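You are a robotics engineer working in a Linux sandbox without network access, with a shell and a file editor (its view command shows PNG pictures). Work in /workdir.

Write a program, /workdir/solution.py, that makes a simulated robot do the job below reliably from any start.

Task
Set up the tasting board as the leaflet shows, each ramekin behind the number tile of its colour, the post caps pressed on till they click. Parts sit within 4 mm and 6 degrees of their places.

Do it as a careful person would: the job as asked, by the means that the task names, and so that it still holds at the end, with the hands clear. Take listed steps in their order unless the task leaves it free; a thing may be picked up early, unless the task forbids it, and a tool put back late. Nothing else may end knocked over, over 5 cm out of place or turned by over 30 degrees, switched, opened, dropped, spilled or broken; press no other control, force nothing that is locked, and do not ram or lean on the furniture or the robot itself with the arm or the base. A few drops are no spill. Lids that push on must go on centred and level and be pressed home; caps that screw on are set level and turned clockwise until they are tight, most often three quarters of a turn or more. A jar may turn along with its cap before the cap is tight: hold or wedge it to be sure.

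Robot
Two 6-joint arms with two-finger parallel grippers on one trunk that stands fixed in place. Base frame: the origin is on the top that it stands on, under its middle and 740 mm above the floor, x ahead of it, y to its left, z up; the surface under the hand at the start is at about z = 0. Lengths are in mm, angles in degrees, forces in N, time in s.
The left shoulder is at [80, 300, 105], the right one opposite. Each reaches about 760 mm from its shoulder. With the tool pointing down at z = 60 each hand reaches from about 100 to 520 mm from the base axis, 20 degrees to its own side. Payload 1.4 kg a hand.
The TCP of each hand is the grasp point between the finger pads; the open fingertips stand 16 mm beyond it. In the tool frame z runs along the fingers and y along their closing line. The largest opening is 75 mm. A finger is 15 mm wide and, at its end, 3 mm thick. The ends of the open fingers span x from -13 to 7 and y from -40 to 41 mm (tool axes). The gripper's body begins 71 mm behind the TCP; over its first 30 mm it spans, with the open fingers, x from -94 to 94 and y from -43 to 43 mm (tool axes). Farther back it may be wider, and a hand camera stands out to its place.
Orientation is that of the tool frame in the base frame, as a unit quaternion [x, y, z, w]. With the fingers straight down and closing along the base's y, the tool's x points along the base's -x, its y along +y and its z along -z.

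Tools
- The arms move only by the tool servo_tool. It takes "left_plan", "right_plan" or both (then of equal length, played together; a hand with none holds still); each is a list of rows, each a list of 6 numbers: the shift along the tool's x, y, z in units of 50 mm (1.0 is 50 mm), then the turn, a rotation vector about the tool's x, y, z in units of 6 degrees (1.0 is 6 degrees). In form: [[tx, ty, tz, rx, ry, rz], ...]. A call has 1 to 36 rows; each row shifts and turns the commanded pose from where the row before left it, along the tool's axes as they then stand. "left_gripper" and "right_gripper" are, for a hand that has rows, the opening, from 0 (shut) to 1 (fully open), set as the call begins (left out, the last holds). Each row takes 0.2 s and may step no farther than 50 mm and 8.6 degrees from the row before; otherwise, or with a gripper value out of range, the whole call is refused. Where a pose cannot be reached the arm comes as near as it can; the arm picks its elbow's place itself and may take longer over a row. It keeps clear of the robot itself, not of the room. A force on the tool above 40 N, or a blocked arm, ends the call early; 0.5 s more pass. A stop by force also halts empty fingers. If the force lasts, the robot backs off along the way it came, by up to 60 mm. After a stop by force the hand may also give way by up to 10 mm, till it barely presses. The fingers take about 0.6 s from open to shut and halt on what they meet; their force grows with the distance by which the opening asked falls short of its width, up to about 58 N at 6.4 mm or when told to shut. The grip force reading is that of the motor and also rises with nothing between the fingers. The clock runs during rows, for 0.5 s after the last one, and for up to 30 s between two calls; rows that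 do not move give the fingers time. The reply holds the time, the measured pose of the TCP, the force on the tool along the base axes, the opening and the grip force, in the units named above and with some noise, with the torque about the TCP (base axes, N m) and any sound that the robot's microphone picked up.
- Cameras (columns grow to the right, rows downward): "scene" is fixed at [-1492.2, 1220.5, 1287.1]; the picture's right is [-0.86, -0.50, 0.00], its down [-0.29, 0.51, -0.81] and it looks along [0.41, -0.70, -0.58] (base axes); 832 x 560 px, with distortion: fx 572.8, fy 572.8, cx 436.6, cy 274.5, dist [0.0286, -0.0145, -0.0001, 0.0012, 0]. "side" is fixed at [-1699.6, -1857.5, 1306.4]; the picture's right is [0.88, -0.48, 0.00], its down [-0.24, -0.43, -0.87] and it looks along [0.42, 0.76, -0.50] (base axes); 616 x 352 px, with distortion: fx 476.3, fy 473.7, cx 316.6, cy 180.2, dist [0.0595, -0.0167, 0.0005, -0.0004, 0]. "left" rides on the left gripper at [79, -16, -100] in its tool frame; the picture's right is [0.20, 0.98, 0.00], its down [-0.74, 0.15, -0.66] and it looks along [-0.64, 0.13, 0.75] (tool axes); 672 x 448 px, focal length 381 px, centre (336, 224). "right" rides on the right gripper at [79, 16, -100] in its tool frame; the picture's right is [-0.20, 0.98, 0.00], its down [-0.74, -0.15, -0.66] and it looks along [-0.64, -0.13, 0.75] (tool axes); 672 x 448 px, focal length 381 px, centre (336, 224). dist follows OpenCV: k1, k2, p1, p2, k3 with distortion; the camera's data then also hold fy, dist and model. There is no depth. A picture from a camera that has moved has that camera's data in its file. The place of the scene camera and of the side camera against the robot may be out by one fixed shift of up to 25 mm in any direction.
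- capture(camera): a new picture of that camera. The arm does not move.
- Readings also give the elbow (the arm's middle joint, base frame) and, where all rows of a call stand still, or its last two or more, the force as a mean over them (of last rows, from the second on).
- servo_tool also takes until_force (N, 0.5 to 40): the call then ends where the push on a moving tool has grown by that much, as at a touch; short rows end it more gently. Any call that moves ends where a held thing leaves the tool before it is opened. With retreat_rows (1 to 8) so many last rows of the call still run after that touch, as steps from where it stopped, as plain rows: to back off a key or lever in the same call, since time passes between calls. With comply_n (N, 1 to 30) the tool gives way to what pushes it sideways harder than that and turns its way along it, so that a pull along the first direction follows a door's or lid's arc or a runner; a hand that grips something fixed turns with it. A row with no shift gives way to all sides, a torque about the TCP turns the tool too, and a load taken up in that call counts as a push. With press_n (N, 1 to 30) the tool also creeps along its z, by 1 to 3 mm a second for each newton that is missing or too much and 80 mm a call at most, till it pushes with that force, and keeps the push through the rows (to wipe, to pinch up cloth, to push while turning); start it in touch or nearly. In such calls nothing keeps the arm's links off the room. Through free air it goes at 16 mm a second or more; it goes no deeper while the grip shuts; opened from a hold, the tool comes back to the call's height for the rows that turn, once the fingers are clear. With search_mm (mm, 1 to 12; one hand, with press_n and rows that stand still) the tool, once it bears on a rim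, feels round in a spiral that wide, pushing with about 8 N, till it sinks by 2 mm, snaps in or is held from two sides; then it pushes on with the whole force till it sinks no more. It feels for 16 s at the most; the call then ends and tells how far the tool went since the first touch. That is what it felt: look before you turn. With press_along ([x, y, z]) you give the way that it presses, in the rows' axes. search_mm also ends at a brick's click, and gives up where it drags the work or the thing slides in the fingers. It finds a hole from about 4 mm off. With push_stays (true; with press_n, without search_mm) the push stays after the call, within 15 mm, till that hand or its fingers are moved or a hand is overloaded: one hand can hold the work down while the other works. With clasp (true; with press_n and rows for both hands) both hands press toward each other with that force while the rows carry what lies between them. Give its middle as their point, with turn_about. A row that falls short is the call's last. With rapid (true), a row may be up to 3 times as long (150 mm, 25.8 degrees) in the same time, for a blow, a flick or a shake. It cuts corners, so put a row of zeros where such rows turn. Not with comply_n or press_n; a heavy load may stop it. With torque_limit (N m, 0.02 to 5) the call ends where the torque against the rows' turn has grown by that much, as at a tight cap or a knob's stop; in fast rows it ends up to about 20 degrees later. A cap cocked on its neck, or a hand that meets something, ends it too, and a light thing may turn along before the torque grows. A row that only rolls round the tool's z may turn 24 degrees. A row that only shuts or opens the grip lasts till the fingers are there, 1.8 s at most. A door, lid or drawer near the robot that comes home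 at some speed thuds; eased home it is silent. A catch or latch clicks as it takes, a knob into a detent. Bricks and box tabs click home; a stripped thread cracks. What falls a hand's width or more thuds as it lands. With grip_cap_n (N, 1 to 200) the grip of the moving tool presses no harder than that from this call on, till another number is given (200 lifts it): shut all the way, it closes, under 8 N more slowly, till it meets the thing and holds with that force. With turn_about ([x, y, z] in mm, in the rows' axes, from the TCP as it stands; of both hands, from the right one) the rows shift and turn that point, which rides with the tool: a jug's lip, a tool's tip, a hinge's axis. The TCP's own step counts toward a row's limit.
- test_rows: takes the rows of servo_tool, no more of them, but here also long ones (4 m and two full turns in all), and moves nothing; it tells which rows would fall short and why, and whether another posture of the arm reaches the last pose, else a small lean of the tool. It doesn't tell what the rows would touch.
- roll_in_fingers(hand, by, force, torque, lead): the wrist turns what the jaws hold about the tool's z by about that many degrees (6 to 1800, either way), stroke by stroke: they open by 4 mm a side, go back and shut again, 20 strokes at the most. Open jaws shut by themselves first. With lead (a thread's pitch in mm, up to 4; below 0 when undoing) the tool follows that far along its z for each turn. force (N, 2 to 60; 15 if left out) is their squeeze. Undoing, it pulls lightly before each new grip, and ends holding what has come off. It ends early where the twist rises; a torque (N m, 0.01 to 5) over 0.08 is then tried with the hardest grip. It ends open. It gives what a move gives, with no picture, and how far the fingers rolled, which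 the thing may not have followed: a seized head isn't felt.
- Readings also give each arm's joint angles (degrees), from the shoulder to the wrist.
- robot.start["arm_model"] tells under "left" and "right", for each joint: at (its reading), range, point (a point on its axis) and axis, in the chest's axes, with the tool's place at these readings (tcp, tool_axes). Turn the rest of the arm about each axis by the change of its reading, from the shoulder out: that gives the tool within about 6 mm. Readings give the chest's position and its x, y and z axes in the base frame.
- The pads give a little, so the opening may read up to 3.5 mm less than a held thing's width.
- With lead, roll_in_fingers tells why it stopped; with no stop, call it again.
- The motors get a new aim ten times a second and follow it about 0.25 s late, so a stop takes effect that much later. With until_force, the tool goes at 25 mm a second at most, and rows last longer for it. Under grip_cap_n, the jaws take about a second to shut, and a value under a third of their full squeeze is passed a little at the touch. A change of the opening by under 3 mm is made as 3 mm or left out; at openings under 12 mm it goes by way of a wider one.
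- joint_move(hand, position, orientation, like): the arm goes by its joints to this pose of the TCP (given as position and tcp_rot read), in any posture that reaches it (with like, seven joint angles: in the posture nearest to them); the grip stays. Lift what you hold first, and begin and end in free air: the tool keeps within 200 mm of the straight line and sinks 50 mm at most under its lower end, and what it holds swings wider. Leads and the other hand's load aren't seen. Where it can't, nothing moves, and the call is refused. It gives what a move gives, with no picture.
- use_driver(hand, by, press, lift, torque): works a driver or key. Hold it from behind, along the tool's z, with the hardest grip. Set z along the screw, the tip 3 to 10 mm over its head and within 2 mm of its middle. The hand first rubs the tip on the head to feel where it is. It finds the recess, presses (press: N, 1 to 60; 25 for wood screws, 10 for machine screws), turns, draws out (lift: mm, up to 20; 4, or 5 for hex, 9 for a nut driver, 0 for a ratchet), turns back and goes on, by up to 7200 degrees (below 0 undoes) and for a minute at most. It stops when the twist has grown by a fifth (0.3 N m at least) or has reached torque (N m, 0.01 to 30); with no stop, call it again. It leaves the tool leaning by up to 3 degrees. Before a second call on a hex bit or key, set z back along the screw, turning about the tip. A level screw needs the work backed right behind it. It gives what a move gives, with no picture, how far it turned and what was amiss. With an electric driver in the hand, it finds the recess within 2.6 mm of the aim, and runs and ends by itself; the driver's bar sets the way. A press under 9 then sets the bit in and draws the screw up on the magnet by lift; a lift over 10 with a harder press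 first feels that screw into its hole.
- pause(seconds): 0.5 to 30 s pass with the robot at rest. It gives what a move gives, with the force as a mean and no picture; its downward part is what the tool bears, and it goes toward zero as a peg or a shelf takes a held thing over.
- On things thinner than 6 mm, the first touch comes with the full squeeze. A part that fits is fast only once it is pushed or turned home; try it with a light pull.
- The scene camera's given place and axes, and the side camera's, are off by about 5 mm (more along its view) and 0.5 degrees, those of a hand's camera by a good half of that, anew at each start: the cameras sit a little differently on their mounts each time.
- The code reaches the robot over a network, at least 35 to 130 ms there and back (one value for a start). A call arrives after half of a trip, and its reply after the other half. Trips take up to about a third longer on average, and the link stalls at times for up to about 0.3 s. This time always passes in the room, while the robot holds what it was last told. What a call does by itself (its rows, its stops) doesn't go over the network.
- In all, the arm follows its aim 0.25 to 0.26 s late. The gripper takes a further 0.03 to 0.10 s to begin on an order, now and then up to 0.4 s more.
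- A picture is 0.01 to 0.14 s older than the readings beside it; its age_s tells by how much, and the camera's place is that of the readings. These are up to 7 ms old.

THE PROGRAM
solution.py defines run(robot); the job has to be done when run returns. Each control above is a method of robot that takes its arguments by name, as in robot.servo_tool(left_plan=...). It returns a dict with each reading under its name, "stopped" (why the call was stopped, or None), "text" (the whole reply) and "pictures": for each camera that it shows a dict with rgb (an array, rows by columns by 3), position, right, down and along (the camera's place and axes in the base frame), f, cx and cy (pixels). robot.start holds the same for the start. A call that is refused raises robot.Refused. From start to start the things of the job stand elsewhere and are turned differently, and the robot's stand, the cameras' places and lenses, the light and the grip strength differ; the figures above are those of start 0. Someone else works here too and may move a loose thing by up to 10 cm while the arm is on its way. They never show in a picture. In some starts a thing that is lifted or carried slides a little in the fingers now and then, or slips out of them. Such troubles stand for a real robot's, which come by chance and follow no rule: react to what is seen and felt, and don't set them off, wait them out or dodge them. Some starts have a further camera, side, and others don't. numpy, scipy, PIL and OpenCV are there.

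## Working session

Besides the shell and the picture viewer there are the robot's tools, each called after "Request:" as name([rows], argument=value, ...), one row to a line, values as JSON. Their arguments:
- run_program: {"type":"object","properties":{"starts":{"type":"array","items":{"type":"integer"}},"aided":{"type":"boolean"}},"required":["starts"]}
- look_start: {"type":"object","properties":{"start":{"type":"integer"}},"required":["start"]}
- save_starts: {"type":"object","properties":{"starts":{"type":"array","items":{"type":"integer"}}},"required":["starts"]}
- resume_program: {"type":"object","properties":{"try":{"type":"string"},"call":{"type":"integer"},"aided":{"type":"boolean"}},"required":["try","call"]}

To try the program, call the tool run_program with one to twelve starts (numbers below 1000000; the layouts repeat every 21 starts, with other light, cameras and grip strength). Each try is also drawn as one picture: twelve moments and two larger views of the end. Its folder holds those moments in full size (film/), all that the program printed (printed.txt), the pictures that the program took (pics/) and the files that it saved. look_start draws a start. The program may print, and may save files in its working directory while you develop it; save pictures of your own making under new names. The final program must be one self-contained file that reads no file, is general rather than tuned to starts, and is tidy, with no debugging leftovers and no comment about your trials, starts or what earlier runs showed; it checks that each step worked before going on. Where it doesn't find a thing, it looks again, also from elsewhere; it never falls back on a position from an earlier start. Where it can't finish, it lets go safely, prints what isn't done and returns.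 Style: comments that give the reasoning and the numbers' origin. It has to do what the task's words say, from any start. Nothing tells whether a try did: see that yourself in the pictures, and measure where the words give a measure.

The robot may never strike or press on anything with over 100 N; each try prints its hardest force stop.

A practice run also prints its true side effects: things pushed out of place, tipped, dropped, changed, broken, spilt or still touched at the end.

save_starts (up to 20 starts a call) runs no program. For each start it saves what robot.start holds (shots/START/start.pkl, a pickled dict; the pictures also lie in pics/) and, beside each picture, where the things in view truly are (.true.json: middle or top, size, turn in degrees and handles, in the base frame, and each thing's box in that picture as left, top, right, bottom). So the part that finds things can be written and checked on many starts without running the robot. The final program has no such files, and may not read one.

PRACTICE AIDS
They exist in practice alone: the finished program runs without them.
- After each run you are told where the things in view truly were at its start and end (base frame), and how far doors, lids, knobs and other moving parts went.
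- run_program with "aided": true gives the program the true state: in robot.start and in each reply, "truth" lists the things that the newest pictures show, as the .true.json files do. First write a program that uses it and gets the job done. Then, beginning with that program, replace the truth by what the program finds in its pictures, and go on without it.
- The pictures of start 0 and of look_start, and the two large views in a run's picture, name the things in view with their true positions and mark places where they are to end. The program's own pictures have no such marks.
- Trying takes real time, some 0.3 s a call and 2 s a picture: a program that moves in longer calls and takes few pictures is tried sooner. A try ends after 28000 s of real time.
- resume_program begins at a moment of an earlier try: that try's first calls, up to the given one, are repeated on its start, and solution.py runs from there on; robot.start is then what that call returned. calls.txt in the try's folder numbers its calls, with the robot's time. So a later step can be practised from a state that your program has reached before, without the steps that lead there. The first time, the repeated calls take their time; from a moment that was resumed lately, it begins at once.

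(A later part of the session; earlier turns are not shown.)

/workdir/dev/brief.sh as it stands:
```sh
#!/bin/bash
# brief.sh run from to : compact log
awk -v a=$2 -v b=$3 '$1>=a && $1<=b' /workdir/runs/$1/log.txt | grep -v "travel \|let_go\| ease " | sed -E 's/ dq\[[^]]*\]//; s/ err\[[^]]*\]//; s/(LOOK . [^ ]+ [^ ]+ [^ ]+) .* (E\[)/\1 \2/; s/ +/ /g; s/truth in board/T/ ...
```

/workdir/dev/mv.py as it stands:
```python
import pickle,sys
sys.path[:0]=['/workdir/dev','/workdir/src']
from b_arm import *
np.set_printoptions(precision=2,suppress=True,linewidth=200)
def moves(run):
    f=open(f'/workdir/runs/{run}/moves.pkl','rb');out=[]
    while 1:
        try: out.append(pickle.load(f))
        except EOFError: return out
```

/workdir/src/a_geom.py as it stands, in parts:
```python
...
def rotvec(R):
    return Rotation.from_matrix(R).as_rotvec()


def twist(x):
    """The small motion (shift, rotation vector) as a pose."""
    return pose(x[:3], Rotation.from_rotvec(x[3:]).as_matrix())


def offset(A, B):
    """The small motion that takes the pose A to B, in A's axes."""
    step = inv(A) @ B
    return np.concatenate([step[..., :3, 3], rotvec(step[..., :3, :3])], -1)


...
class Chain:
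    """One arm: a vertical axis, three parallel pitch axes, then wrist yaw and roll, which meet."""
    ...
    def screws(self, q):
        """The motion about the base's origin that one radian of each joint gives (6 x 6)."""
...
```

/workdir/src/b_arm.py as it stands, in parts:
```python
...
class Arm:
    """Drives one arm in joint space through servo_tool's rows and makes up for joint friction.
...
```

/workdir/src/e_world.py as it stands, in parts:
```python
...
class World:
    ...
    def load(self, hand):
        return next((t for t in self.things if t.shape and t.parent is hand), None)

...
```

```bash
cd /workdir/dev; cat > t32.py <<'E'
from mv import *
run,hand,a,b=sys.argv[1],sys.argv[2],int(sys.argv[3]),int(sys.argv[4]);js=[int(c) for c in sys.argv[5]]
for m in moves(run):
    if m['hand']==hand and a<=m['n']<=b and m['action']=='follow':
        free=m['k'].get('free',True);S=m['sent'][0];hold=[k for k in range(1,len(S)) if np.abs(S[k]-S[k-1]).max()<1e-9][-1]
        tgt=m['a'][0][-1];s='%d%s'%(m['n'],' ' if free else '*')
        for j in js: s+=' | q%6.2f want%5.2f got%5.2f lead%5.2f rest%5.2f'%tuple(np.array([m['q'][j],tgt[j]-m['q0'][j],m['q'][j]-m['q0'][j],S[hold][j]-m['q'][j],S[-1][j]-m['q'][j]])/DEG)
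        print(s)
E
python3 t32.py 015_start0 right 172 245 123
```

```text
172  | q 44.94 want 8.64 got10.32 lead-0.29 rest-2.04 | q 49.01 want-15.59 got-19.63 lead 2.73 rest 3.57 | q 65.03 want 7.07 got 9.16 lead-3.71 rest-2.25
174  | q 40.57 want-4.62 got-4.37 lead-2.32 rest-0.94 | q 59.94 want11.05 got10.93 lead 0.49 rest 0.46 | q 56.02 want-8.09 got-9.01 lead-1.54 rest 0.34
175  | q 40.60 want-0.25 got 0.03 lead-2.44 rest-1.01 | q 60.34 want 0.13 got 0.41 lead 0.15 rest 0.09 | q 57.19 want 1.10 got 1.17 lead 1.25 rest-0.45
176  | q 39.53 want-0.27 got-1.07 lead-1.64 rest-0.08 | q 60.90 want-0.31 got 0.55 lead-0.55 rest-0.64 | q 55.59 want-0.25 got-1.61 lead-0.73 rest 0.93
180  | q 39.43 want 1.05 got-0.10 lead 1.85 rest 0.68 | q 60.62 want-1.26 got-0.28 lead-1.53 rest-1.18 | q 57.09 want 1.83 got 1.50 lead 1.57 rest 0.58
181  | q 41.26 want 1.15 got 1.83 lead 1.16 rest-0.58 | q 58.83 want-0.97 got-1.78 lead-0.72 rest 0.12 | q 57.91 want 0.32 got 0.82 lead 1.06 rest-0.09
182  | q 41.27 want 0.00 got 0.00 lead-0.24 rest-0.24 | q 58.79 want 0.00 got-0.04 lead-0.25 rest-0.25 | q 58.31 want 0.15 got 0.39 lead 0.82 rest-0.08
183  | q 41.18 want 0.00 got-0.09 lead-0.15 rest-0.15 | q 58.98 want 0.00 got 0.19 lead-0.47 rest-0.47 | q 58.15 want-0.40 got-0.16 lead-0.97 rest-0.19
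184  | q 41.28 want 0.00 got 0.10 lead-0.34 rest-0.34 | q 58.77 want 0.00 got-0.21 lead-0.07 rest-0.07 | q 58.31 want-0.37 got 0.16 lead-1.50 rest-0.61
185  | q 41.21 want 0.00 got-0.06 lead-0.18 rest-0.18 | q 58.88 want 0.00 got 0.12 lead-0.40 rest-0.40 | q 57.52 want-0.38 got-0.79 lead-1.08 rest 0.07
186* | q 41.68 want 1.33 got 0.47 lead 2.06 rest 2.06 | q 59.06 want 0.00 got 0.17 lead-0.46 rest-0.46 | q 57.36 want 0.00 got-0.16 lead 0.03 rest 0.03
187  | q 41.68 want-0.72 got-0.00 lead-2.37 rest-0.96 | q 58.61 want 0.00 got-0.45 lead 0.16 rest 0.16 | q 57.74 want 0.00 got 0.38 lead-0.52 rest-0.52
188  | q 39.87 want-1.09 got-1.81 lead-1.65 rest 0.12 | q 60.06 want 1.07 got 1.44 lead-0.23 rest-0.66 | q 56.98 want-0.53 got-0.76 lead-0.86 rest 0.09
189  | q 39.89 want 0.70 got 0.02 lead 1.84 rest 0.44 | q 60.30 want-0.40 got 0.24 lead-1.36 rest-1.12 | q 56.85 want 0.40 got-0.13 lead 1.35 rest 0.51
190  | q 39.83 want 0.00 got-0.06 lead 0.16 rest 0.16 | q 60.33 want 0.00 got 0.04 lead-0.83 rest-0.83 | q 56.85 want-0.13 got-0.00 lead-0.98 rest 0.12
191  | q 39.94 want 0.00 got 0.11 lead-0.01 rest-0.01 | q 60.10 want 0.00 got-0.24 lead-0.56 rest-0.56 | q 56.70 want-0.15 got-0.15 lead-0.98 rest 0.18
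192  | q 39.95 want 0.00 got 0.01 lead 0.09 rest 0.09 | q 60.12 want 0.00 got 0.02 lead-0.82 rest-0.82 | q 56.70 want 0.35 got 0.00 lead 1.70 rest 0.53
193  | q 39.90 want 0.00 got-0.05 lead 0.15 rest 0.15 | q 60.15 want 0.00 got 0.03 lead-0.83 rest-0.83 | q 57.43 want 0.33 got 0.73 lead 1.30 rest-0.04
194* | q 41.10 want 1.88 got 1.20 lead 2.54 rest 2.54 | q 59.96 want 0.00 got-0.19 lead-0.60 rest-0.60 | q 57.52 want 0.00 got 0.09 lead 0.07 rest 0.07
195  | q 40.79 want-0.73 got-0.31 lead-2.06 rest-0.32 | q 59.90 want 0.00 got-0.06 lead-0.73 rest-0.73 | q 57.49 want 0.00 got-0.02 lead 0.18 rest 0.18
196  | q 40.93 want 0.00 got 0.13 lead-0.24 rest-0.24 | q 59.71 want 0.00 got-0.19 lead-0.60 rest-0.60 | q 57.13 want-0.64 got-0.36 lead-1.26 rest-0.12
197  | q 40.87 want 0.00 got-0.05 lead-0.06 rest-0.06 | q 59.82 want 0.00 got 0.12 lead-0.91 rest-0.91 | q 57.03 want-0.13 got-0.10 lead-1.29 rest-0.01
198  | q 40.86 want 0.00 got-0.01 lead-0.10 rest-0.10 | q 59.89 want 0.00 got 0.07 lead-0.86 rest-0.86 | q 56.97 want-0.11 got-0.06 lead-1.34 rest-0.04
199  | q 40.97 want 0.00 got 0.11 lead-0.22 rest-0.22 | q 59.46 want 0.00 got-0.43 lead-0.36 rest-0.36 | q 57.06 want-0.10 got 0.09 lead-1.53 rest-0.21
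200* | q 41.28 want 1.25 got 0.32 lead 2.80 rest 2.80 | q 59.70 want 0.00 got 0.25 lead-1.04 rest-1.04 | q 56.88 want 0.00 got-0.18 lead 0.06 rest 0.06
201  | q 40.88 want-0.70 got-0.40 lead-2.37 rest-0.41 | q 59.28 want 0.00 got-0.43 lead-0.37 rest-0.37 | q 57.21 want 0.00 got 0.34 lead-0.45 rest-0.45
205  | q 40.77 want-0.01 got-0.11 lead-0.16 rest-0.16 | q 59.47 want 0.06 got 0.19 lead-0.36 rest-0.93 | q 57.98 want 0.23 got 0.77 lead 0.76 rest-0.65
206  | q 40.83 want 0.00 got 0.06 lead-0.32 rest-0.32 | q 59.23 want 0.00 got-0.25 lead-0.62 rest-0.62 | q 57.16 want-0.79 got-0.82 lead-1.49 rest-0.35
207  | q 40.84 want 0.00 got 0.01 lead-0.27 rest-0.27 | q 59.22 want 0.00 got-0.01 lead-0.85 rest-0.85 | q 57.20 want 0.39 got 0.04 lead 1.11 rest-0.02
208  | q 40.79 want 0.00 got-0.05 lead-0.21 rest-0.21 | q 58.95 want 0.00 got-0.27 lead-0.59 rest-0.59 | q 57.56 want 0.36 got 0.36 lead 1.11 rest-0.20
209* | q 41.80 want 1.72 got 1.01 lead 2.58 rest 2.58 | q 58.86 want 0.00 got-0.09 lead-0.77 rest-0.77 | q 57.38 want 0.00 got-0.19 lead-0.01 rest-0.01
210  | q 40.60 want-0.73 got-1.20 lead-1.91 rest 0.21 | q 58.78 want 0.00 got-0.08 lead-0.78 rest-0.78 | q 57.40 want 0.00 got 0.02 lead-0.22 rest-0.22
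211  | q 40.61 want-0.12 got 0.01 lead-2.03 rest-0.15 | q 58.97 want 1.12 got 0.20 lead 0.56 rest 0.06 | q 56.56 want-0.47 got-0.83 lead-1.13 rest 0.17
212  | q 40.68 want-0.13 got 0.06 lead-2.22 rest-0.28 | q 59.14 want 0.92 got 0.17 lead 1.31 rest 0.36 | q 57.45 want 0.54 got 0.89 lead 0.75 rest-0.37
213  | q 40.70 want 0.00 got 0.02 lead-0.21 rest-0.21 | q 58.46 want 0.00 got-0.67 lead 0.65 rest 0.65 | q 58.00 want 0.34 got 0.55 lead 0.54 rest-0.40
214  | q 40.70 want 0.00 got 0.00 lead-0.19 rest-0.19 | q 58.41 want 0.00 got-0.05 lead 0.03 rest 0.03 | q 58.05 want 0.30 got 0.05 lead 0.79 rest-0.04
215  | q 40.76 want 0.00 got 0.06 lead-0.24 rest-0.24 | q 58.28 want 0.00 got-0.14 lead 0.11 rest 0.11 | q 58.32 want 0.30 got 0.27 lead 0.82 rest-0.14
216  | q 40.64 want 0.00 got-0.12 lead-0.07 rest-0.07 | q 58.45 want 0.00 got 0.18 lead-0.20 rest-0.20 | q 58.18 want 0.14 got-0.14 lead 1.10 rest 0.12
217* | q 42.19 want 2.13 got 1.55 lead 2.46 rest 2.46 | q 58.33 want 0.00 got-0.13 lead 0.10 rest 0.10 | q 58.25 want 0.00 got 0.06 lead-0.08 rest-0.08
218  | q 41.58 want-0.85 got-0.61 lead-2.48 rest-0.43 | q 57.91 want 0.00 got-0.42 lead 0.40 rest 0.40 | q 58.57 want 0.00 got 0.32 lead-0.33 rest-0.33
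219  | q 41.48 want 0.00 got-0.10 lead-0.21 rest-0.21 | q 58.06 want 0.00 got 0.15 lead-0.17 rest-0.17 | q 58.45 want-0.20 got-0.12 lead-1.21 rest-0.09
220  | q 41.41 want 0.00 got-0.06 lead-0.25 rest-0.25 | q 57.74 want 0.00 got-0.31 lead 0.29 rest 0.29 | q 58.34 want-0.18 got-0.11 lead-1.27 rest-0.12
221  | q 41.51 want 0.00 got 0.09 lead-0.40 rest-0.40 | q 57.62 want 0.00 got-0.12 lead 0.10 rest 0.10 | q 59.40 want 0.33 got 1.06 lead 0.37 rest-0.82
222  | q 41.42 want 0.00 got-0.08 lead-0.23 rest-0.23 | q 57.77 want 0.00 got 0.15 lead-0.17 rest-0.17 | q 58.85 want-0.79 got-0.55 lead-1.52 rest-0.70
223* | q 42.53 want 1.71 got 1.11 lead 2.48 rest 2.48 | q 57.54 want 0.00 got-0.23 lead 0.20 rest 0.20 | q 58.82 want 0.00 got-0.03 lead-0.54 rest-0.54
224  | q 42.06 want-0.78 got-0.47 lead-2.79 rest-0.62 | q 56.87 want 0.00 got-0.67 lead 0.65 rest 0.65 | q 59.32 want 0.00 got 0.50 lead-1.08 rest-1.08
228  | q 42.76 want 0.12 got 0.70 lead 1.28 rest-1.05 | q 55.35 want-0.09 got-1.53 lead 0.07 rest 1.41 | q 59.65 want 0.22 got 0.33 lead 0.26 rest-0.69
229  | q 42.74 want 0.00 got-0.02 lead-0.74 rest-0.74 | q 54.73 want 0.00 got-0.62 lead 1.32 rest 1.32 | q 61.34 want 1.02 got 1.69 lead-0.40 rest-1.29
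230  | q 42.67 want 0.00 got-0.07 lead-0.69 rest-0.69 | q 54.84 want 0.00 got 0.12 lead 0.57 rest 0.57 | q 61.25 want-0.30 got-0.09 lead-1.73 rest-1.17
231  | q 42.72 want 0.00 got 0.05 lead-0.80 rest-0.80 | q 54.78 want 0.00 got-0.06 lead 0.75 rest 0.75 | q 61.30 want-0.29 got 0.06 lead-2.07 rest-1.41
232* | q 43.70 want 2.12 got 0.98 lead 2.46 rest 2.46 | q 55.44 want 0.00 got 0.65 lead 0.04 rest 0.04 | q 60.79 want 0.00 got-0.51 lead-0.73 rest-0.73
233  | q 42.30 want-0.72 got-1.40 lead-2.12 rest-0.07 | q 55.21 want 0.00 got-0.22 lead 0.91 rest 0.91 | q 60.81 want 0.00 got 0.02 lead-1.25 rest-1.25
234  | q 41.71 want-1.83 got-0.59 lead-3.33 rest-1.65 | q 58.66 want 4.80 got 3.45 lead 2.67 rest 2.04 | q 57.32 want-3.98 got-3.49 lead-2.56 rest-1.73
235  | q 39.31 want-1.24 got-2.40 lead-2.17 rest 0.12 | q 60.61 want 1.35 got 1.94 lead 1.27 rest 0.37 | q 56.15 want-0.47 got-1.16 lead-1.58 rest-0.65
236  | q 40.54 want 1.12 got 1.23 lead 1.15 rest-0.57 | q 60.09 want-0.62 got-0.51 lead-0.04 rest 0.56 | q 56.40 want 0.84 got 0.25 lead 0.19 rest-0.40
237  | q 40.60 want 0.00 got 0.06 lead-0.58 rest-0.58 | q 60.00 want 0.00 got-0.09 lead 0.71 rest 0.71 | q 57.29 want 0.62 got 0.88 lead-0.07 rest-0.96
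238  | q 40.54 want 0.00 got-0.07 lead-0.44 rest-0.44 | q 60.19 want 0.00 got 0.19 lead 0.42 rest 0.42 | q 57.13 want-0.33 got-0.16 lead-1.75 rest-1.00
239  | q 40.56 want 0.00 got 0.02 lead-0.54 rest-0.54 | q 60.10 want 0.00 got-0.09 lead 0.70 rest 0.70 | q 57.20 want-0.31 got 0.07 lead-2.13 rest-1.29
240  | q 40.59 want 0.00 got 0.03 lead-0.54 rest-0.54 | q 60.05 want 0.00 got-0.05 lead 0.66 rest 0.66 | q 57.12 want-0.31 got-0.09 lead-2.35 rest-1.33
241* | q 41.45 want 1.30 got 0.86 lead 1.61 rest 1.61 | q 59.73 want 0.00 got-0.32 lead 0.93 rest 0.93 | q 57.16 want 0.00 got 0.05 lead-1.26 rest-1.26
242  | q 40.88 want-0.87 got-0.57 lead-2.48 rest-0.81 | q 59.64 want 0.00 got-0.10 lead 0.71 rest 0.71 | q 57.20 want 0.00 got 0.03 lead-1.25 rest-1.25
243  | q 40.93 want 0.00 got 0.05 lead-0.71 rest-0.71 | q 59.08 want 0.00 got-0.56 lead 1.17 rest 1.17 | q 57.30 want 0.01 got 0.10 lead-0.16 rest-1.30
244  | q 40.83 want 0.00 got-0.10 lead-0.56 rest-0.56 | q 58.73 want 0.00 got-0.34 lead 0.96 rest 0.96 | q 57.39 want 0.41 got 0.09 lead 0.15 rest-0.94
245  | q 40.92 want 0.00 got 0.10 lead-0.76 rest-0.76 | q 58.55 want 0.00 got-0.18 lead 0.79 rest 0.79 | q 57.99 want 0.60 got 0.61 lead 0.14 rest-1.11
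```

```bash
cd /workdir/dev; cat > t33.py <<'E'
from mv import *
run,hand,a,b=sys.argv[1],sys.argv[2],int(sys.argv[3]),int(sys.argv[4])
st=pickle.load(open('/workdir/shots/%d/start.pkl'%(int(run.split('start')[1])%21),'rb'));C=Chain(st,hand)
def tau(m):
    r=m['reply'];F=np.array(r[hand+'_ft_force']);M=np.array(r[hand+'_ft_torque']);p=np.array(r[hand+'_position'])
    return C.screws(m['q']).T@np.append(F/1000,M+np.cross(p/1000,F))
first=1
for m in moves(run):
    if m['hand']==hand and a<=m['n']<=b:
        if first: print(m['reply']);first=0
        S=m['sent'][-1];t=tau(m)
        lead=(S[-1]-m['q'])/DEG
        print(m['n'],m['action'][0],'*' if not m['k'].get('free',1) else ' ','lead',lead[1:4],'tau/k',(-t/Arm.STIFFNESS/DEG)[1:4],'diff',(lead+t/Arm.STIFFNESS/DEG)[1:4],'J',np.array(m['reply'][hand+'_joint angles'])[[1,3,4]])
E
python3 t33.py 015_start0 right 180 235
```

```text
{'t': 361.4, 'right_position': [515.3, -109.3, 87.1], 'right_tcp_rot': [-0.064, 0.976, 0.01, 0.206], 'right_ft_force': [-8.9, -4.7, -4.2], 'right_ft_torque': [-0.01, -0.05, -0.04], 'right_gripper_width': 19.1, 'right_finger_force': 58.0, 'right_joint angles': [23.7, 39.4, 0.0, 60.7, 57.1, 96.8, 14.8], 'right_elbow': [232.1, -224.0, 308.9], 'right_mean force': [0.07, 0.18, -4.13], "right joints allow a turn about the tool's z of": [100.0, -130.0]}
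180 f   lead [ 0.68 -1.18  0.58] tau/k [ -1.52  -2.48 -14.76] diff [ 2.2   1.31 15.34] J [39.4 60.7 57.1]
181 f   lead [-0.58  0.12 -0.09] tau/k [-0.5  -0.63 -3.05] diff [-0.08  0.75  2.96] J [41.2 58.9 57.9]
182 f   lead [-0.24 -0.25 -0.08] tau/k [-0.91 -1.24 -6.63] diff [0.67 1.   6.55] J [41.2 58.9 58.2]
183 f   lead [-0.15 -0.47 -0.19] tau/k [ -1.27  -1.84 -10.49] diff [ 1.11  1.37 10.3 ] J [41.2 58.9 58.2]
184 f   lead [-0.34 -0.07 -0.61] tau/k [-0.75 -1.07 -6.06] diff [0.42 1.   5.46] J [41.2 58.8 58.2]
185 f   lead [-0.18 -0.4   0.07] tau/k [ -1.63  -2.07 -10.68] diff [ 1.45  1.66 10.75] J [41.2 58.9 57.5]
186 f * lead [ 2.06 -0.46  0.03] tau/k [-0.03 -0.92 -8.42] diff [2.09 0.46 8.44] J [41.7 58.9 57.5]
187 f   lead [-0.96  0.16 -0.52] tau/k [ 1.38  2.53 15.88] diff [ -2.34  -2.37 -16.39] J [41.6 58.8 57.6]
188 f   lead [ 0.12 -0.66  0.09] tau/k [ 1.22  2.11 12.8 ] diff [ -1.1   -2.76 -12.71] J [39.9 60.  57. ]
189 f   lead [ 0.44 -1.12  0.51] tau/k [-0.6  -0.72 -3.48] diff [ 1.04 -0.4   4.  ] J [39.9 60.2 57. ]
190 f   lead [ 0.16 -0.83  0.12] tau/k [-0.35 -0.67 -4.31] diff [ 0.51 -0.16  4.43] J [39.9 60.2 57. ]
191 f   lead [-0.01 -0.56  0.18] tau/k [ 0.08 -0.01 -0.43] diff [-0.09 -0.54  0.61] J [39.9 60.1 56.7]
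192 f   lead [ 0.09 -0.82  0.53] tau/k [ -1.4   -2.27 -13.3 ] diff [ 1.49  1.46 13.83] J [39.9 60.2 56.6]
193 f   lead [ 0.15 -0.83 -0.04] tau/k [-0.02 -0.01 -0.09] diff [ 0.17 -0.81  0.05] J [39.9 60.1 57.5]
194 f * lead [ 2.54 -0.6   0.07] tau/k [ -0.19  -2.19 -18.76] diff [ 2.73  1.59 18.84] J [41.  60.2 57.3]
195 f   lead [-0.32 -0.73  0.18] tau/k [-0.63 -0.57 -2.03] diff [ 0.31 -0.17  2.21] J [40.8 59.9 57.5]
196 f   lead [-0.24 -0.6  -0.12] tau/k [-0.13 -0.09 -0.27] diff [-0.12 -0.51  0.14] J [40.9 59.9 57. ]
197 f   lead [-0.06 -0.91 -0.01] tau/k [-0.6  -0.73 -3.75] diff [ 0.55 -0.18  3.74] J [40.8 59.9 56.9]
198 f   lead [-0.1  -0.86 -0.04] tau/k [ -1.3   -1.84 -10.35] diff [ 1.2   0.98 10.3 ] J [40.8 60.  56.9]
199 f   lead [-0.22 -0.36 -0.21] tau/k [-0.66 -0.52 -1.46] diff [0.45 0.16 1.25] J [40.8 59.7 56.9]
200 f * lead [ 2.8  -1.04  0.06] tau/k [ 0.43 -0.73 -9.21] diff [ 2.37 -0.31  9.27] J [41.3 59.7 56.9]
201 f   lead [-0.41 -0.37 -0.45] tau/k [0.36 1.24 9.28] diff [-0.77 -1.61 -9.73] J [40.8 59.4 57.1]
205 f   lead [-0.16 -0.93 -0.65] tau/k [-0.98 -1.28 -6.86] diff [0.83 0.35 6.21] J [40.8 59.5 57.9]
206 f   lead [-0.32 -0.62 -0.35] tau/k [-0.55 -0.28  0.11] diff [ 0.23 -0.34 -0.46] J [40.8 59.3 57.1]
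207 f   lead [-0.27 -0.85 -0.02] tau/k [-1.36 -1.57 -7.56] diff [1.09 0.72 7.55] J [40.8 59.4 57.1]
208 f   lead [-0.21 -0.59 -0.2 ] tau/k [-0.27 -0.32 -1.61] diff [ 0.06 -0.28  1.41] J [40.8 59.  57.5]
209 f * lead [ 2.58 -0.77 -0.01] tau/k [ -0.27  -1.64 -13.9 ] diff [ 2.85  0.87 13.89] J [41.8 58.9 57.3]
210 f   lead [ 0.21 -0.78 -0.22] tau/k [ -0.96  -1.73 -11.06] diff [ 1.17  0.95 10.84] J [40.6 58.7 57.4]
211 f   lead [-0.15  0.06  0.17] tau/k [-0.63 -0.74 -3.61] diff [0.48 0.8  3.78] J [40.6 58.9 56.7]
212 f   lead [-0.28  0.36 -0.37] tau/k [-0.16  0.19  2.47] diff [-0.12  0.16 -2.84] J [40.7 59.2 57.4]
213 f   lead [-0.21  0.65 -0.4 ] tau/k [-0.9  -1.51 -9.24] diff [0.69 2.16 8.84] J [40.6 58.6 57.9]
214 f   lead [-0.19  0.03 -0.04] tau/k [ -1.33  -2.18 -13.14] diff [ 1.14  2.2  13.1 ] J [40.6 58.6 57.9]
215 f   lead [-0.24  0.11 -0.14] tau/k [0.16 0.21 1.08] diff [-0.4  -0.1  -1.22] J [40.6 58.5 58.2]
216 f   lead [-0.07 -0.2   0.12] tau/k [ -1.63  -2.43 -13.93] diff [ 1.56  2.23 14.05] J [40.6 58.5 58.1]
217 f * lead [ 2.46  0.1  -0.08] tau/k [ -0.17  -1.89 -16.08] diff [ 2.63  1.99 16.  ] J [42.1 58.5 58.1]
218 f   lead [-0.43  0.4  -0.33] tau/k [-0.16  0.09  1.57] diff [-0.27  0.31 -1.9 ] J [41.5 58.1 58.4]
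219 f   lead [-0.21 -0.17 -0.09] tau/k [-1.13 -1.4  -7.1 ] diff [0.92 1.23 7.01] J [41.5 58.1 58.4]
220 f   lead [-0.25  0.29 -0.12] tau/k [0.56 1.03 6.65] diff [-0.8  -0.74 -6.77] J [41.5 57.6 58.4]
221 f   lead [-0.4   0.1  -0.82] tau/k [-0.79 -0.97 -5.  ] diff [0.38 1.07 4.18] J [41.5 57.7 59.3]
222 f   lead [-0.23 -0.17 -0.7 ] tau/k [ -1.25  -2.1  -13.03] diff [ 1.03  1.92 12.33] J [41.4 57.8 58.8]
223 f * lead [ 2.48  0.2  -0.54] tau/k [ -0.56  -2.13 -17.04] diff [ 3.04  2.34 16.5 ] J [42.6 57.4 58.9]
224 f   lead [-0.62  0.65 -1.08] tau/k [-0.23 -0.34 -2.19] diff [-0.39  0.99  1.11] J [42.1 56.9 59.3]
228 f   lead [-1.05  1.41 -0.69] tau/k [0.67 1.26 8.49] diff [-1.72  0.14 -9.17] J [42.7 55.5 59.5]
229 f   lead [-0.74  1.32 -1.29] tau/k [0.5  1.09 7.58] diff [-1.23  0.23 -8.88] J [42.7 54.9 61.2]
230 f   lead [-0.69  0.57 -1.17] tau/k [-0.44 -0.21 -0.05] diff [-0.25  0.79 -1.12] J [42.6 55.  61.2]
231 f   lead [-0.8   0.75 -1.41] tau/k [-0.58 -0.69 -3.7 ] diff [-0.23  1.44  2.29] J [42.6 55.  61.2]
232 f * lead [ 2.46  0.04 -0.73] tau/k [ -0.19  -1.69 -15.33] diff [ 2.65  1.73 14.6 ] J [43.8 55.2 61. ]
233 f   lead [-0.07  0.91 -1.25] tau/k [-0.01 -0.19 -2.03] diff [-0.07  1.11  0.77] J [42.4 55.1 60.9]
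234 f   lead [-1.65  2.04 -1.73] tau/k [ 1.57  2.76 17.06] diff [ -3.23  -0.72 -18.79] J [41.7 58.7 57.3]
235 f   lead [ 0.12  0.37 -0.65] tau/k [ -1.45  -2.55 -15.65] diff [ 1.57  2.92 15.01] J [39.2 60.8 55.9]
```

```bash
cd /workdir/dev; cat > t34.py <<'E'
from mv import *
run,hand,step=sys.argv[1],sys.argv[2],int(sys.argv[3])
M=[m for m in moves(run) if m['hand']==hand]
for k in range(0,len(M),step):
    L=np.mean([m['learnt'] for m in M[k:k+step]],0)/DEG
    print(M[k]['n'],'centre',L.mean(0),'half',(L[1]-L[0])/2,'q',(M[k]['q'][1:4]/DEG).round())
E
python3 t34.py 015_start0 right 25; python3 t34.py 015_start7 right 40
```

```text
4 centre [-0.02 -0.23 -0.24 -0.12 -0.03 -0.02] half [ 0.04 -0.2  -0.2   0.03  0.08 -0.1 ] q [19. 72. 81.]
181 centre [ 0.12 -0.13 -0.64 -0.   -0.08 -0.11] half [-0.07 -0.23 -0.53 -0.16  0.13 -0.27] q [41. 59. 58.]
209 centre [ 0.04 -0.39  0.1  -0.5  -0.09  0.09] half [ 0.01  0.06 -0.05 -0.33  0.14 -0.31] q [42. 59. 57.]
237 centre [ 0.13 -0.7   0.68 -0.99 -0.    0.05] half [-0.   -0.11 -0.5  -0.12  0.17 -0.32] q [41. 60. 57.]
265 centre [ 0.2  -1.02  1.1  -1.37  0.11  0.22] half [ 0.01  0.07 -0.31 -0.15  0.13 -0.36] q [40. 60. 56.]
293 centre [ 0.24 -1.14  1.7  -1.56  0.1   0.19] half [ 0.08  0.15 -0.22 -0.03  0.13 -0.21] q [40. 58. 59.]
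321 centre [ 0.18 -0.95  1.74 -1.18  0.13 -0.06] half [ 0.01 -0.17 -0.39  0.05  0.06 -0.29] q [42. 57. 60.]
353 centre [ 0.11 -0.6   1.23 -0.82  0.11 -0.32] half [ 0.01 -0.17 -0.27 -0.17  0.04 -0.26] q [40. 61. 56.]
381 centre [-0.11 -0.27  0.48 -0.39  0.09 -0.46] half [ 0.05  0.02 -0.06 -0.11 -0.07 -0.18] q [41. 64. 53.]
520 centre [ 0.03 -0.63  1.12 -0.63 -0.   -0.31] half [ 0.08 -0.02 -0.07  0.04  0.08 -0.11] q [27. 84. 52.]
570 centre [-0.04 -0.69  0.92 -0.72 -0.06 -0.49] half [-0.05 -0.16 -0.24  0.06  0.11 -0.14] q [  1. 100.  49.]
605 centre [-0.07 -1.13  1.3  -1.19 -0.21 -0.55] half [ 0.07 -0.14 -0.48  0.04  0.06 -0.28] q [23. 79. 35.]
638 centre [-0.23 -1.03  1.38 -1.27 -0.24 -0.65] half [ 0.04 -0.   -0.13  0.07  0.13 -0.53] q [23. 80. 34.]
673 centre [-0.7   0.1  -0.27 -0.18 -0.53 -1.09] half [ 0.32  0.09 -0.16  0.11  0.18 -0.06] q [  1. 101.  44.]
710 centre [-0.39 -1.32  1.78 -1.43 -0.46 -0.75] half [ 0.12 -0.03 -0.28  0.    0.05 -0.18] q [28. 55. 55.]
743 centre [-0.41 -1.57  2.07 -1.28 -0.51 -0.6 ] half [ 0.08  0.03 -0.28  0.16 -0.   -0.28] q [26. 60. 50.]
776 centre [-0.66 -0.59  1.07 -1.11 -0.56 -0.97] half [ 0.01  0.13 -0.1  -0.17  0.14 -0.21] q [23. 76. 38.]
810 centre [-0.55 -0.7   1.46 -1.14 -0.32 -0.88] half [ 0.06 -0.07 -0.36  0.35 -0.01 -0.23] q [13. 94. 40.]
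846 centre [-0.49 -1.13  2.77 -1.92 -0.34 -0.81] half [ 0.1  -0.31  0.31  0.27  0.03 -0.17] q [27. 68. 47.]
876 centre [-0.56 -1.2   2.77 -1.96 -0.44 -0.91] half [ 0.21 -0.41  0.58 -0.17 -0.01 -0.3 ] q [27. 69. 45.]
909 centre [-0.68 -1.61  2.79 -1.73 -0.44 -0.89] half [ 0.13 -0.35  0.61  0.25  0.02 -0.4 ] q [32. 48. 62.]
937 centre [-0.61 -1.37  2.6  -1.53 -0.27 -0.82] half [ 0.13 -0.22 -0.36  0.03  0.09 -0.4 ] q [28. 56. 55.]
965 centre [-0.6  -1.24  2.02 -1.56 -0.33 -0.89] half [ 0.14 -0.21 -0.37  0.31  0.1  -0.19] q [26. 58. 53.]
998 centre [-0.92  0.89 -0.85  0.04 -0.39 -1.31] half [ 0.05 -0.01 -0.18  0.03  0.15 -0.34] q [ -2. 106.  40.]
1036 centre [-0.97  0.73 -0.45  0.05 -0.4  -1.49] half [-0.08 -0.38 -0.69 -0.09  0.24 -0.32] q [-14. 100.  71.]
4 centre [-0.12 -0.19 -0.14 -0.18 -0.03 -0.  ] half [ 0.23  0.09  0.06 -0.02 -0.02 -0.19] q [19. 72. 81.]
173 centre [ 0.06  0.09 -0.67  0.1   0.1   0.13] half [ 0.26 -0.01  0.11  0.08 -0.04 -0.25] q [ 16. 100.  54.]
225 centre [ 0.18  0.31 -1.14  0.39  0.14  0.06] half [ 0.26 -0.06  0.12  0.1   0.05 -0.24] q [43. 60. 47.]
341 centre [ 0.45  0.08 -0.96  0.35  0.38  0.35] half [ 0.14  0.05  0.09  0.17 -0.05 -0.38] q [  1. 106.  46.]
396 centre [ 0.54 -0.02 -1.1   0.52  0.46  0.35] half [ 0.23  0.15  0.23  0.12 -0.09 -0.2 ] q [  4. 100.  52.]
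458 centre [ 0.54  0.19 -1.46  0.69  0.4   0.35] half [ 0.19 -0.04  0.01  0.13 -0.03 -0.28] q [ 4. 84. 65.]
510 centre [ 0.53  0.14 -1.26  0.42  0.42  0.37] half [ 0.2   0.25  0.32  0.11 -0.03 -0.32] q [ 5. 80. 68.]
570 centre [ 0.32  0.36 -1.25  0.27  0.41  0.27] half [ 0.25  0.11  0.12  0.09 -0.2  -0.11] q [ 5. 83. 67.]
624 centre [ 0.3   0.39 -1.24  0.35  0.3   0.27] half [ 0.23  0.24  0.23  0.12 -0.22 -0.24] q [  2. 103.  49.]
681 centre [ 0.18  0.34 -1.04  0.33  0.28  0.26] half [ 0.19  0.07  0.01  0.06 -0.12 -0.23] q [13. 93. 46.]
737 centre [ 0.21  0.46 -1.14  0.14  0.18  0.05] half [ 0.21  0.1   0.18  0.04 -0.15 -0.08] q [ 3. 98. 53.]
```

```bash
cd /workdir/dev; cat > t35.py <<'E'
from mv import *
run,hand,step=sys.argv[1],sys.argv[2],int(sys.argv[3])
st=pickle.load(open('/workdir/shots/%d/start.pkl'%(int(run.split('start')[1])%21),'rb'));C=Chain(st,hand)
M=[m for m in moves(run) if m['hand']==hand]
U=np.repeat([50,6*DEG],3)
Y=np.array([m['learnt'].mean(0) for m in M])/DEG
def sm(X): return np.array([X[k:k+step].mean(0) for k in range(0,len(X)-step,step)])
for nm,f in (('.01',lambda r:r.round(2)),('.001',lambda r:r.round(3)),('127',lambda r:(r*127).round()/127),('128',lambda r:(r*128).round()/128),('127.5',lambda r:(r*127.5).round()/127.5)):
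    T=C.fk(M[0]['aim0']);D=[]
    for m in M:
        a=m['aim0'];D.append((a-C.ik(T))/DEG)
        for S in m['sent']:
            S=np.clip(S,C.limits[:,0]+DEG,C.limits[:,1]-DEG);P=C.fk(np.vstack([a,S]));a=S[-1]
            for r in f(offset(P[:-1],P[1:])/U)*U: T=T@twist(r)
        if m['stopped']: break
    D=np.array(D);A,B=sm(D),sm(Y[:len(D)])
    print(nm,'sd model',A.std(0),'corr',np.array([np.corrcoef(A[:,j],B[:,j])[0,1] for j in range(6)]))
E
python3 t35.py 015_start0 right 15; python3 t35.py 015_start7 right 15; head -c 600 ../runs/015_start0/calls.txt
```

```text
.01 sd model [1.79 5.77 7.03 4.48 3.29 2.39] corr [-0.69 -0.87 -0.9  -0.77 -0.77 -0.63]
.001 sd model [0.07 0.19 0.28 0.23 0.11 0.06] corr [-0.38 -0.19 -0.3  -0.31 -0.8   0.11]
127 sd model [1.84 4.18 6.24 3.39 2.54 2.24] corr [-0.87 -0.87 -0.91 -0.86 -0.89 -0.85]
128 sd model [1.71 3.98 7.01 3.9  2.27 2.42] corr [-0.88 -0.86 -0.94 -0.82 -0.84 -0.87]
127.5 sd model [1.66 3.79 6.09 3.28 2.35 2.25] corr [-0.85 -0.84 -0.92 -0.84 -0.85 -0.84]
.01 sd model [0.5  1.35 3.65 2.72 0.58 0.84] corr [-0.57 -0.5  -0.53 -0.48 -0.61  0.32]
.001 sd model [0.09 0.12 0.19 0.12 0.05 0.08] corr [-0.42 -0.31 -0.53 -0.16  0.43 -0.3 ]
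127 sd model [0.73 1.08 1.63 0.64 0.56 0.67] corr [0.62 0.74 0.56 0.39 0.61 0.44]
128 sd model [0.65 0.85 1.3  0.98 0.66 0.52] corr [0.09 0.44 0.62 0.56 0.41 0.12]
127.5 sd model [0.66 0.85 1.3  0.58 0.5  0.48] corr [0.17 0.57 0.53 0.47 0.34 0.09]
1 2.6 s servo_tool
2 4.8 s servo_tool
3 7.0 s servo_tool
4 9.0 s servo_tool
5 11.2 s servo_tool
6 13.4 s servo_tool
7 16.0 s servo_tool
8 16.1 s capture
9 19.0 s servo_tool
10 19.1 s capture
11 22.8 s servo_tool
12 22.9 s capture
13 26.1 s servo_tool
14 26.3 s capture
15 29.1 s servo_tool
16 29.2 s capture
17 31.7 s servo_tool
18 31.8 s capture
19 34.5 s servo_tool
20 34.7 s capture
21 37.5 s servo_tool
22 37.6 s capture
23 41.3 s servo_tool
24 41.4 s capture
25 44.7 s servo_tool
26 44.8 s capture
27 47.6 s servo_tool
28 47.7 s capture
29 50.2 s servo_tool
30 50.3 s capture
31 69.1 s servo_too
```

```bash
cd /workdir/dev; cat > t35.py <<'E'
from mv import *
def test(run,hand,step):
  st=pickle.load(open('/workdir/shots/%d/start.pkl'%(int(run.split('start')[1])%21),'rb'));C=Chain(st,hand)
  M=[m for m in moves(run) if m['hand']==hand]
  # drift in Cartesian terms: believed command at the learnt centre against the measured pose
  E=[]
  for m in M:
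    A,B=C.fk(m['q0']+m['learnt'].mean(0)),C.fk(m['q0'])
    E.append(np.append(A[:3,3]-B[:3,3],rotvec(A[:3,:3]@B[:3,:3].T)/DEG))
  E=np.array(E)
  for k in range(0,len(M)-step,step): print(M[k]['n'],np.median(E[k:k+step],0),C.fk(M[k+step//2]['q0'])[:3,3].round())
test('015_start0','right',25);print();test('015_start3','left',25)
E
python3 t35.py
```

```text
4 [ 1.49  0.31  3.49  0.22 -0.6   0.  ] [ 507. -179.  126.]
181 [ 1.72  2.13  3.79  0.32 -0.57  0.29] [ 518. -108.   86.]
209 [ 1.33  1.15  3.09  0.4  -0.69 -0.02] [ 520. -107.   85.]
237 [ 1.38  1.8   3.22  0.45 -0.98  0.13] [ 520. -110.   78.]
265 [ 0.97  2.16  3.68  0.5  -1.2  -0.07] [ 519. -109.   81.]
293 [-0.55  1.81  1.47  0.4  -0.89  0.  ] [ 518. -107.   76.]
321 [-1.62  0.19  0.59  0.01 -0.44  0.19] [ 520. -107.   84.]
353 [-1.07 -0.06 -0.84 -0.17 -0.26  0.36] [ 521. -108.   83.]
381 [ 0.27 -1.37 -0.2  -0.15 -0.2   0.3 ] [ 444. -177.   60.]
520 [-1.03 -0.87  0.37 -0.04 -0.34  0.21] [ 518. -110.  131.]
570 [-0.99 -0.48  2.25  0.01 -0.52  0.37] [511. -70. 220.]
605 [-1.06 -1.38  2.88  0.28 -0.78  0.43] [510. -69. 224.]
638 [ 0.06 -2.11  2.4   0.14 -0.71  0.41] [508. -70. 229.]
673 [ 1.81 -5.25  1.55 -0.36 -0.62  0.4 ] [ 420. -392.  175.]
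710 [-0.16 -3.26  2.74  0.22 -0.8   0.42] [512. -69. 166.]
743 [-1.7  -4.08  2.44  0.27 -0.55  0.32] [512. -67. 153.]
776 [ 1.53 -4.94  0.21 -0.19 -0.73  0.41] [ 488. -346.  161.]
810 [ 1.12 -4.45 -0.62 -0.17 -0.46  0.3 ] [517. -65. 222.]
846 [ 0.34 -4.34 -2.96 -0.1  -0.24  0.33] [513. -68. 247.]
876 [ 0.8  -4.49 -2.69  0.01 -0.25  0.41] [515. -68. 234.]
909 [ 0.48 -5.88 -0.01 -0.01 -0.42  0.28] [511. -68. 221.]
937 [-0.27 -6.28 -1.89 -0.27 -0.18  0.18] [510. -68. 225.]
965 [-0.45 -5.7   0.17 -0.03 -0.59  0.29] [508. -68. 162.]
998 [ 3.2  -7.04  0.62 -0.43 -0.47  0.27] [ 435. -382.  163.]

1 [ 1.22  0.22  1.16 -0.09 -0.35 -0.13] [324. 297.  59.]
52 [ 0.53 -0.09  3.61 -0.28 -0.69 -0.15] [487. 209.  54.]
83 [ 1.23  0.    4.38 -0.09 -0.79 -0.14] [450. -10.  56.]
117 [ 1.35 -1.39  5.37 -0.53 -1.05 -0.01] [464.  60.  42.]
147 [ 1.06 -3.11  4.84 -0.52 -1.08 -0.12] [375. -92.  62.]
181 [ 2.08 -2.77  6.32 -0.07 -1.48 -0.11] [546. 240.  48.]
321 [ 0.47 -1.28  4.15 -0.05 -1.09  0.03] [555. 241. 117.]
353 [ 1.44 -0.88  4.29  0.06 -1.3  -0.1 ] [550. 241. 116.]
382 [ 0.81 -1.41  1.2   0.04 -0.82  0.14] [469. 309.  12.]
```

```bash
cd /workdir; dev/brief.sh 015_start0 464 480 130 | grep -v "peck left"; dev/brief.sh 015_start4 256 270 130| grep -v "peck left"; dev/brief.sh 015_start4 484 549 130 | grep -A1 -B1 "LOOK\|peck ->" | grep -v "^--\|watch" | head -90
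```

```text
464 l follow n1 F [ 9 -3 3] E[1.95 -0.73 23.89 | 0.01 -0.00 -0.15]
465 l follow n1 F [ 6 -2 1] E[0.72 -0.64 26.97 | 0.31 -0.19 -0.05]
466 LOOK l ramekin2:62/80 ramekin3:69/75 board:63/63 E[2.32 -1.79 27.06 | 0.18 -0.31 -0.39] sig[0.42 0.4 0.35]
466 T [ 3. 50.07 107. ] yaw -1.0 est [ 2.29 50.19 107.06]
466 watch left rail at[ 0. 52. 74.] 22
467 l follow n1 F [-5 2 -4] E[-1.00 -0.11 25.88 | 0.44 0.61 0.28]
468 l follow n1 F [2 0 0] E[0.01 0.32 27.31 | 0.83 0.41 -0.23]
469 l follow n1 F [-7 3 -4] E[1.95 1.73 28.51 | 1.00 -0.06 -0.08]
470 l follow n1 F [-2 1 -1] E[-0.59 -2.24 27.46 | -0.01 0.59 0.30]
471 l follow n1 F [-13 4 -3] E[0.27 -2.36 11.40 | -1.55 1.79 0.28]
471 peck -> True
472 l follow n1 F [12 -6 6] E[-1.36 0.20 13.68 | 1.23 -0.15 0.52]
473 l push 4 F [-2 0 7] E[-1.69 -1.00 10.52 | 0.83 0.29 0.50]
474 l push 9 F [-4 1 12] E[-1.33 -1.61 9.01 | 0.86 0.62 0.41]
476 LOOK l ramekin2:59/80 ramekin3:58/70 board:70/70 E[-0.74 -1.11 11.21 | 0.70 3.82 0.38] sig[0.37 0.4 0.31]
476 T [ 0.03 50.49 92. ] yaw 0.0 est [-0.34 50.82 91.19]
476 TROUBLE the rail doesn't go all the way down
476 MISHAP the rail doesn't go all the way down
476 unload left rail
477 l follow n1 F [-14 4 -6] 
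478 put left rail at[ 0. 52. 74.]
479 l follow n1 F [ 4 -2 1] E[0.93 0.77 36.86 | 0.38 -0.08 0.13]
480 LOOK l ramekin3:69/76 spoonS:62/66 ramekin2:48/65 E[1.33 0.86 36.80 | 0.14 -0.22 -0.06] sig[0.59 0.41 0.31]
480 T [ 1.3 52.33 117. ] yaw 0.0 est [ 1.31 52.84 116.8 ]
256 l follow n1 F [ 5 -1 4] E[-0.95 0.00 31.93 | 1.17 -0.14 0.08]
257 l follow n1 F [-9 1 -5] E[1.69 -1.50 23.52 | 0.34 -0.00 -0.18]
258 l follow n1 F [ 0 -1 0] E[1.27 1.32 30.96 | 1.23 -0.26 -0.24]
259 l follow n1 F [1 0 0] E[-1.05 -2.03 30.61 | 0.39 0.52 0.08]
260 l follow n1 F [-3 0 -2] E[0.11 1.98 30.62 | 1.33 0.26 -0.07]
261 l follow n1 F [-4 1 -2] E[1.45 1.74 30.46 | 1.22 -0.06 -0.13]
262 l follow n1 F [ 0 -1 0] E[1.48 1.65 30.53 | 1.26 0.16 -0.16]
263 l follow n1 F [-2 -1 4] E[0.35 1.87 13.97 | -0.84 1.11 -0.28]
263 peck -> True
264 l follow n1 F [12 -2 7] E[-1.92 1.24 9.33 | 1.38 0.58 0.03]
265 l push 4 F [ 4 0 10] E[1.45 0.15 7.41 | 1.05 0.38 -0.39]
266 l push 9 F [-3 0 12] E[2.27 -0.55 5.81 | 0.82 0.29 -0.47]
268 LOOK l ramekin3:70/76 spoonS:64/69 ramekin2:48/68 E[0.66 -0.23 12.24 | 2.01 3.97 -0.46] sig[0.69 0.46 0.42]
268 T [ 0.82 51.62 91. ] yaw 0.0 est [ 1.08 51.55 92.22]
268 TROUBLE the rail doesn't go all the way down
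268 MISHAP the rail doesn't go all the way down
268 unload left rail
269 l follow n1 F [-14 3 -5] 
270 put left rail at[ 0. 52. 74.]
486 l follow n3 F [2 0 0] E[1.20 1.36 83.08 | 0.25 0.10 0.03]
487 LOOK l cap:48/48 spoon:4/34! spoon:66/71 E[-0.17 3.68 82.93 | 1.04 0.34 -0.26] sig[1.85 0.76 0.59]
487 T [-37.94 47.18 161. ] yaw -4.0 est [-38.22 49.51 160.4 ]
488 l follow n1 F [2 1 0] E[0.58 1.45 78.34 | -0.66 0.08 0.01]
489 LOOK l cap:49/51 spoon:2/35! rail:12/12 E[1.49 2.60 77.98 | -0.22 0.04 0.02] sig[1.75 0.67 0.66]
489 T [-40.06 47.89 156. ] yaw -3.0 est [-39.54 49.15 155.46]
490 r follow n3 F [ 0 -1 0] E[1.49 2.60 77.98 | -0.22 0.04 0.02]
491 LOOK r rail:112/114 cap:74/80 ramekin2:41/51 E[1.46 1.29 78.10 | -0.35 0.08 0.11] sig[0.29 0.51 0.25]
491 T [-39.06 48.03 156. ] yaw -4.0 est [-39.54 50.31 155.57]
494 l follow n1 F [-6 3 1] E[1.99 -0.64 72.30 | 0.08 -0.20 0.25]
494 peck -> False
495 l follow n1 F [2 1 1] E[3.08 -1.54 83.84 | -1.49 -0.15 0.43]
498 l follow n1 F [-4 0 1] E[0.32 -1.17 72.62 | -0.04 -0.16 0.09]
498 peck -> False
499 l follow n1 F [ 3 -1 1] E[0.87 -1.48 74.35 | -0.26 -0.03 0.18]
502 l follow n1 F [-4 1 2] E[-0.15 -0.34 72.58 | 0.06 -0.10 -0.26]
502 peck -> False
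503 l follow n1 F [ 5 -2 4] E[-0.39 -1.17 78.70 | -0.80 -0.04 -0.22]
504 LOOK l cap:49/49 spoon:4/37! spoon:65/72 E[-1.11 -1.05 78.03 | -0.77 0.23 -0.41] sig[1.32 0.68 0.61]
504 T [-36.09 48.45 156. ] yaw -5.0 est [-37.16 52.17 155.5 ]
505 r follow n1 F [ 0 -1 -2] E[-1.11 -1.05 78.03 | -0.77 0.23 -0.41]
506 LOOK r rail:113/119 cap:67/79 spoon:16/44! E[-1.44 -0.35 78.59 | -0.39 0.37 -0.35] sig[0.29 0.62 0.22]
506 T [-36.09 48.45 156. ] yaw -5.0 est [-36.98 51.91 156.06]
511 l follow n1 F [-8 3 -1] E[1.06 -2.88 72.17 | 0.19 -0.24 0.31]
511 peck -> False
512 l follow n1 F [ 6 -2 4] E[1.56 -1.41 77.58 | -0.43 -0.17 0.29]
517 l follow n1 F [-6 1 0] E[1.00 -1.21 72.51 | 0.17 -0.12 -0.06]
517 peck -> False
518 l follow n1 F [ 1 -1 1] E[1.53 -0.12 77.49 | -0.37 -0.04 -0.07]
522 l follow n1 F [-5 2 1] E[0.98 -1.00 72.51 | 0.01 -0.03 -0.08]
522 peck -> False
523 l follow n1 F [ 8 -3 5] E[1.38 0.61 74.33 | -0.14 -0.01 0.01]
526 l follow n1 F [3 0 4] E[-0.19 -2.27 79.62 | -0.82 0.24 -0.08]
527 LOOK l cap:43/45 spoon:4/32! spoon:66/71 E[-1.25 -2.82 79.34 | -1.05 0.46 -0.10] sig[1.33 0.69 0.62]
527 T [-36.23 49.44 157. ] yaw -7.0 est [-37.28 53.62 156.8 ]
528 r follow n1 F [-2 0 -1] E[-1.25 -2.82 79.34 | -1.05 0.46 -0.10]
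529 LOOK r rail:114/118 cap:68/79 ramekin2:40/51 E[-2.42 0.07 80.40 | 0.11 0.70 -0.11] sig[0.27 0.52 0.21]
529 T [-36.23 49.44 157. ] yaw -7.0 est [-36.38 52.06 157.88]
536 l follow n1 F [-8 2 -1] E[-1.26 -3.94 72.72 | -0.46 0.09 0.13]
536 peck -> False
537 l follow n1 F [ 5 -2 4] E[-1.21 -4.45 74.64 | -0.71 0.04 0.03]
541 l follow n1 F [-4 1 -2] E[0.11 0.04 66.46 | 0.85 -0.18 0.07]
541 peck -> True
542 l follow n4 F [ 2 -1 1] E[0.28 4.33 11.80 | 0.74 0.00 0.10]
544 l follow n1 F [-1 0 -1] E[-2.05 -3.28 20.47 | -1.06 0.25 -0.17]
545 LOOK l rail:81/87~ spoon:0/75! cap:62/66 E[-1.72 4.33 19.14 | 1.45 0.20 0.17] sig[1.36 0.53 0.36]
545 T [-36.39 43.36 99. ] yaw -11.0 est [-36.51 49.33 96.6 ]
546 r follow n1 F [ 0 -1 0] E[-1.72 4.33 19.14 | 1.45 0.20 0.17]
547 LOOK r rail:100/110(s17) cap:69/80~(s16) ramekin1:39/50 E[-2.00 22.04 22.39 | 11.97 0.41 0.49] sig[0.32 1.27 0.41]
547 T [-36.39 43.36 99. ] yaw -11.0 est [-36.52 43.53 98.44]
```

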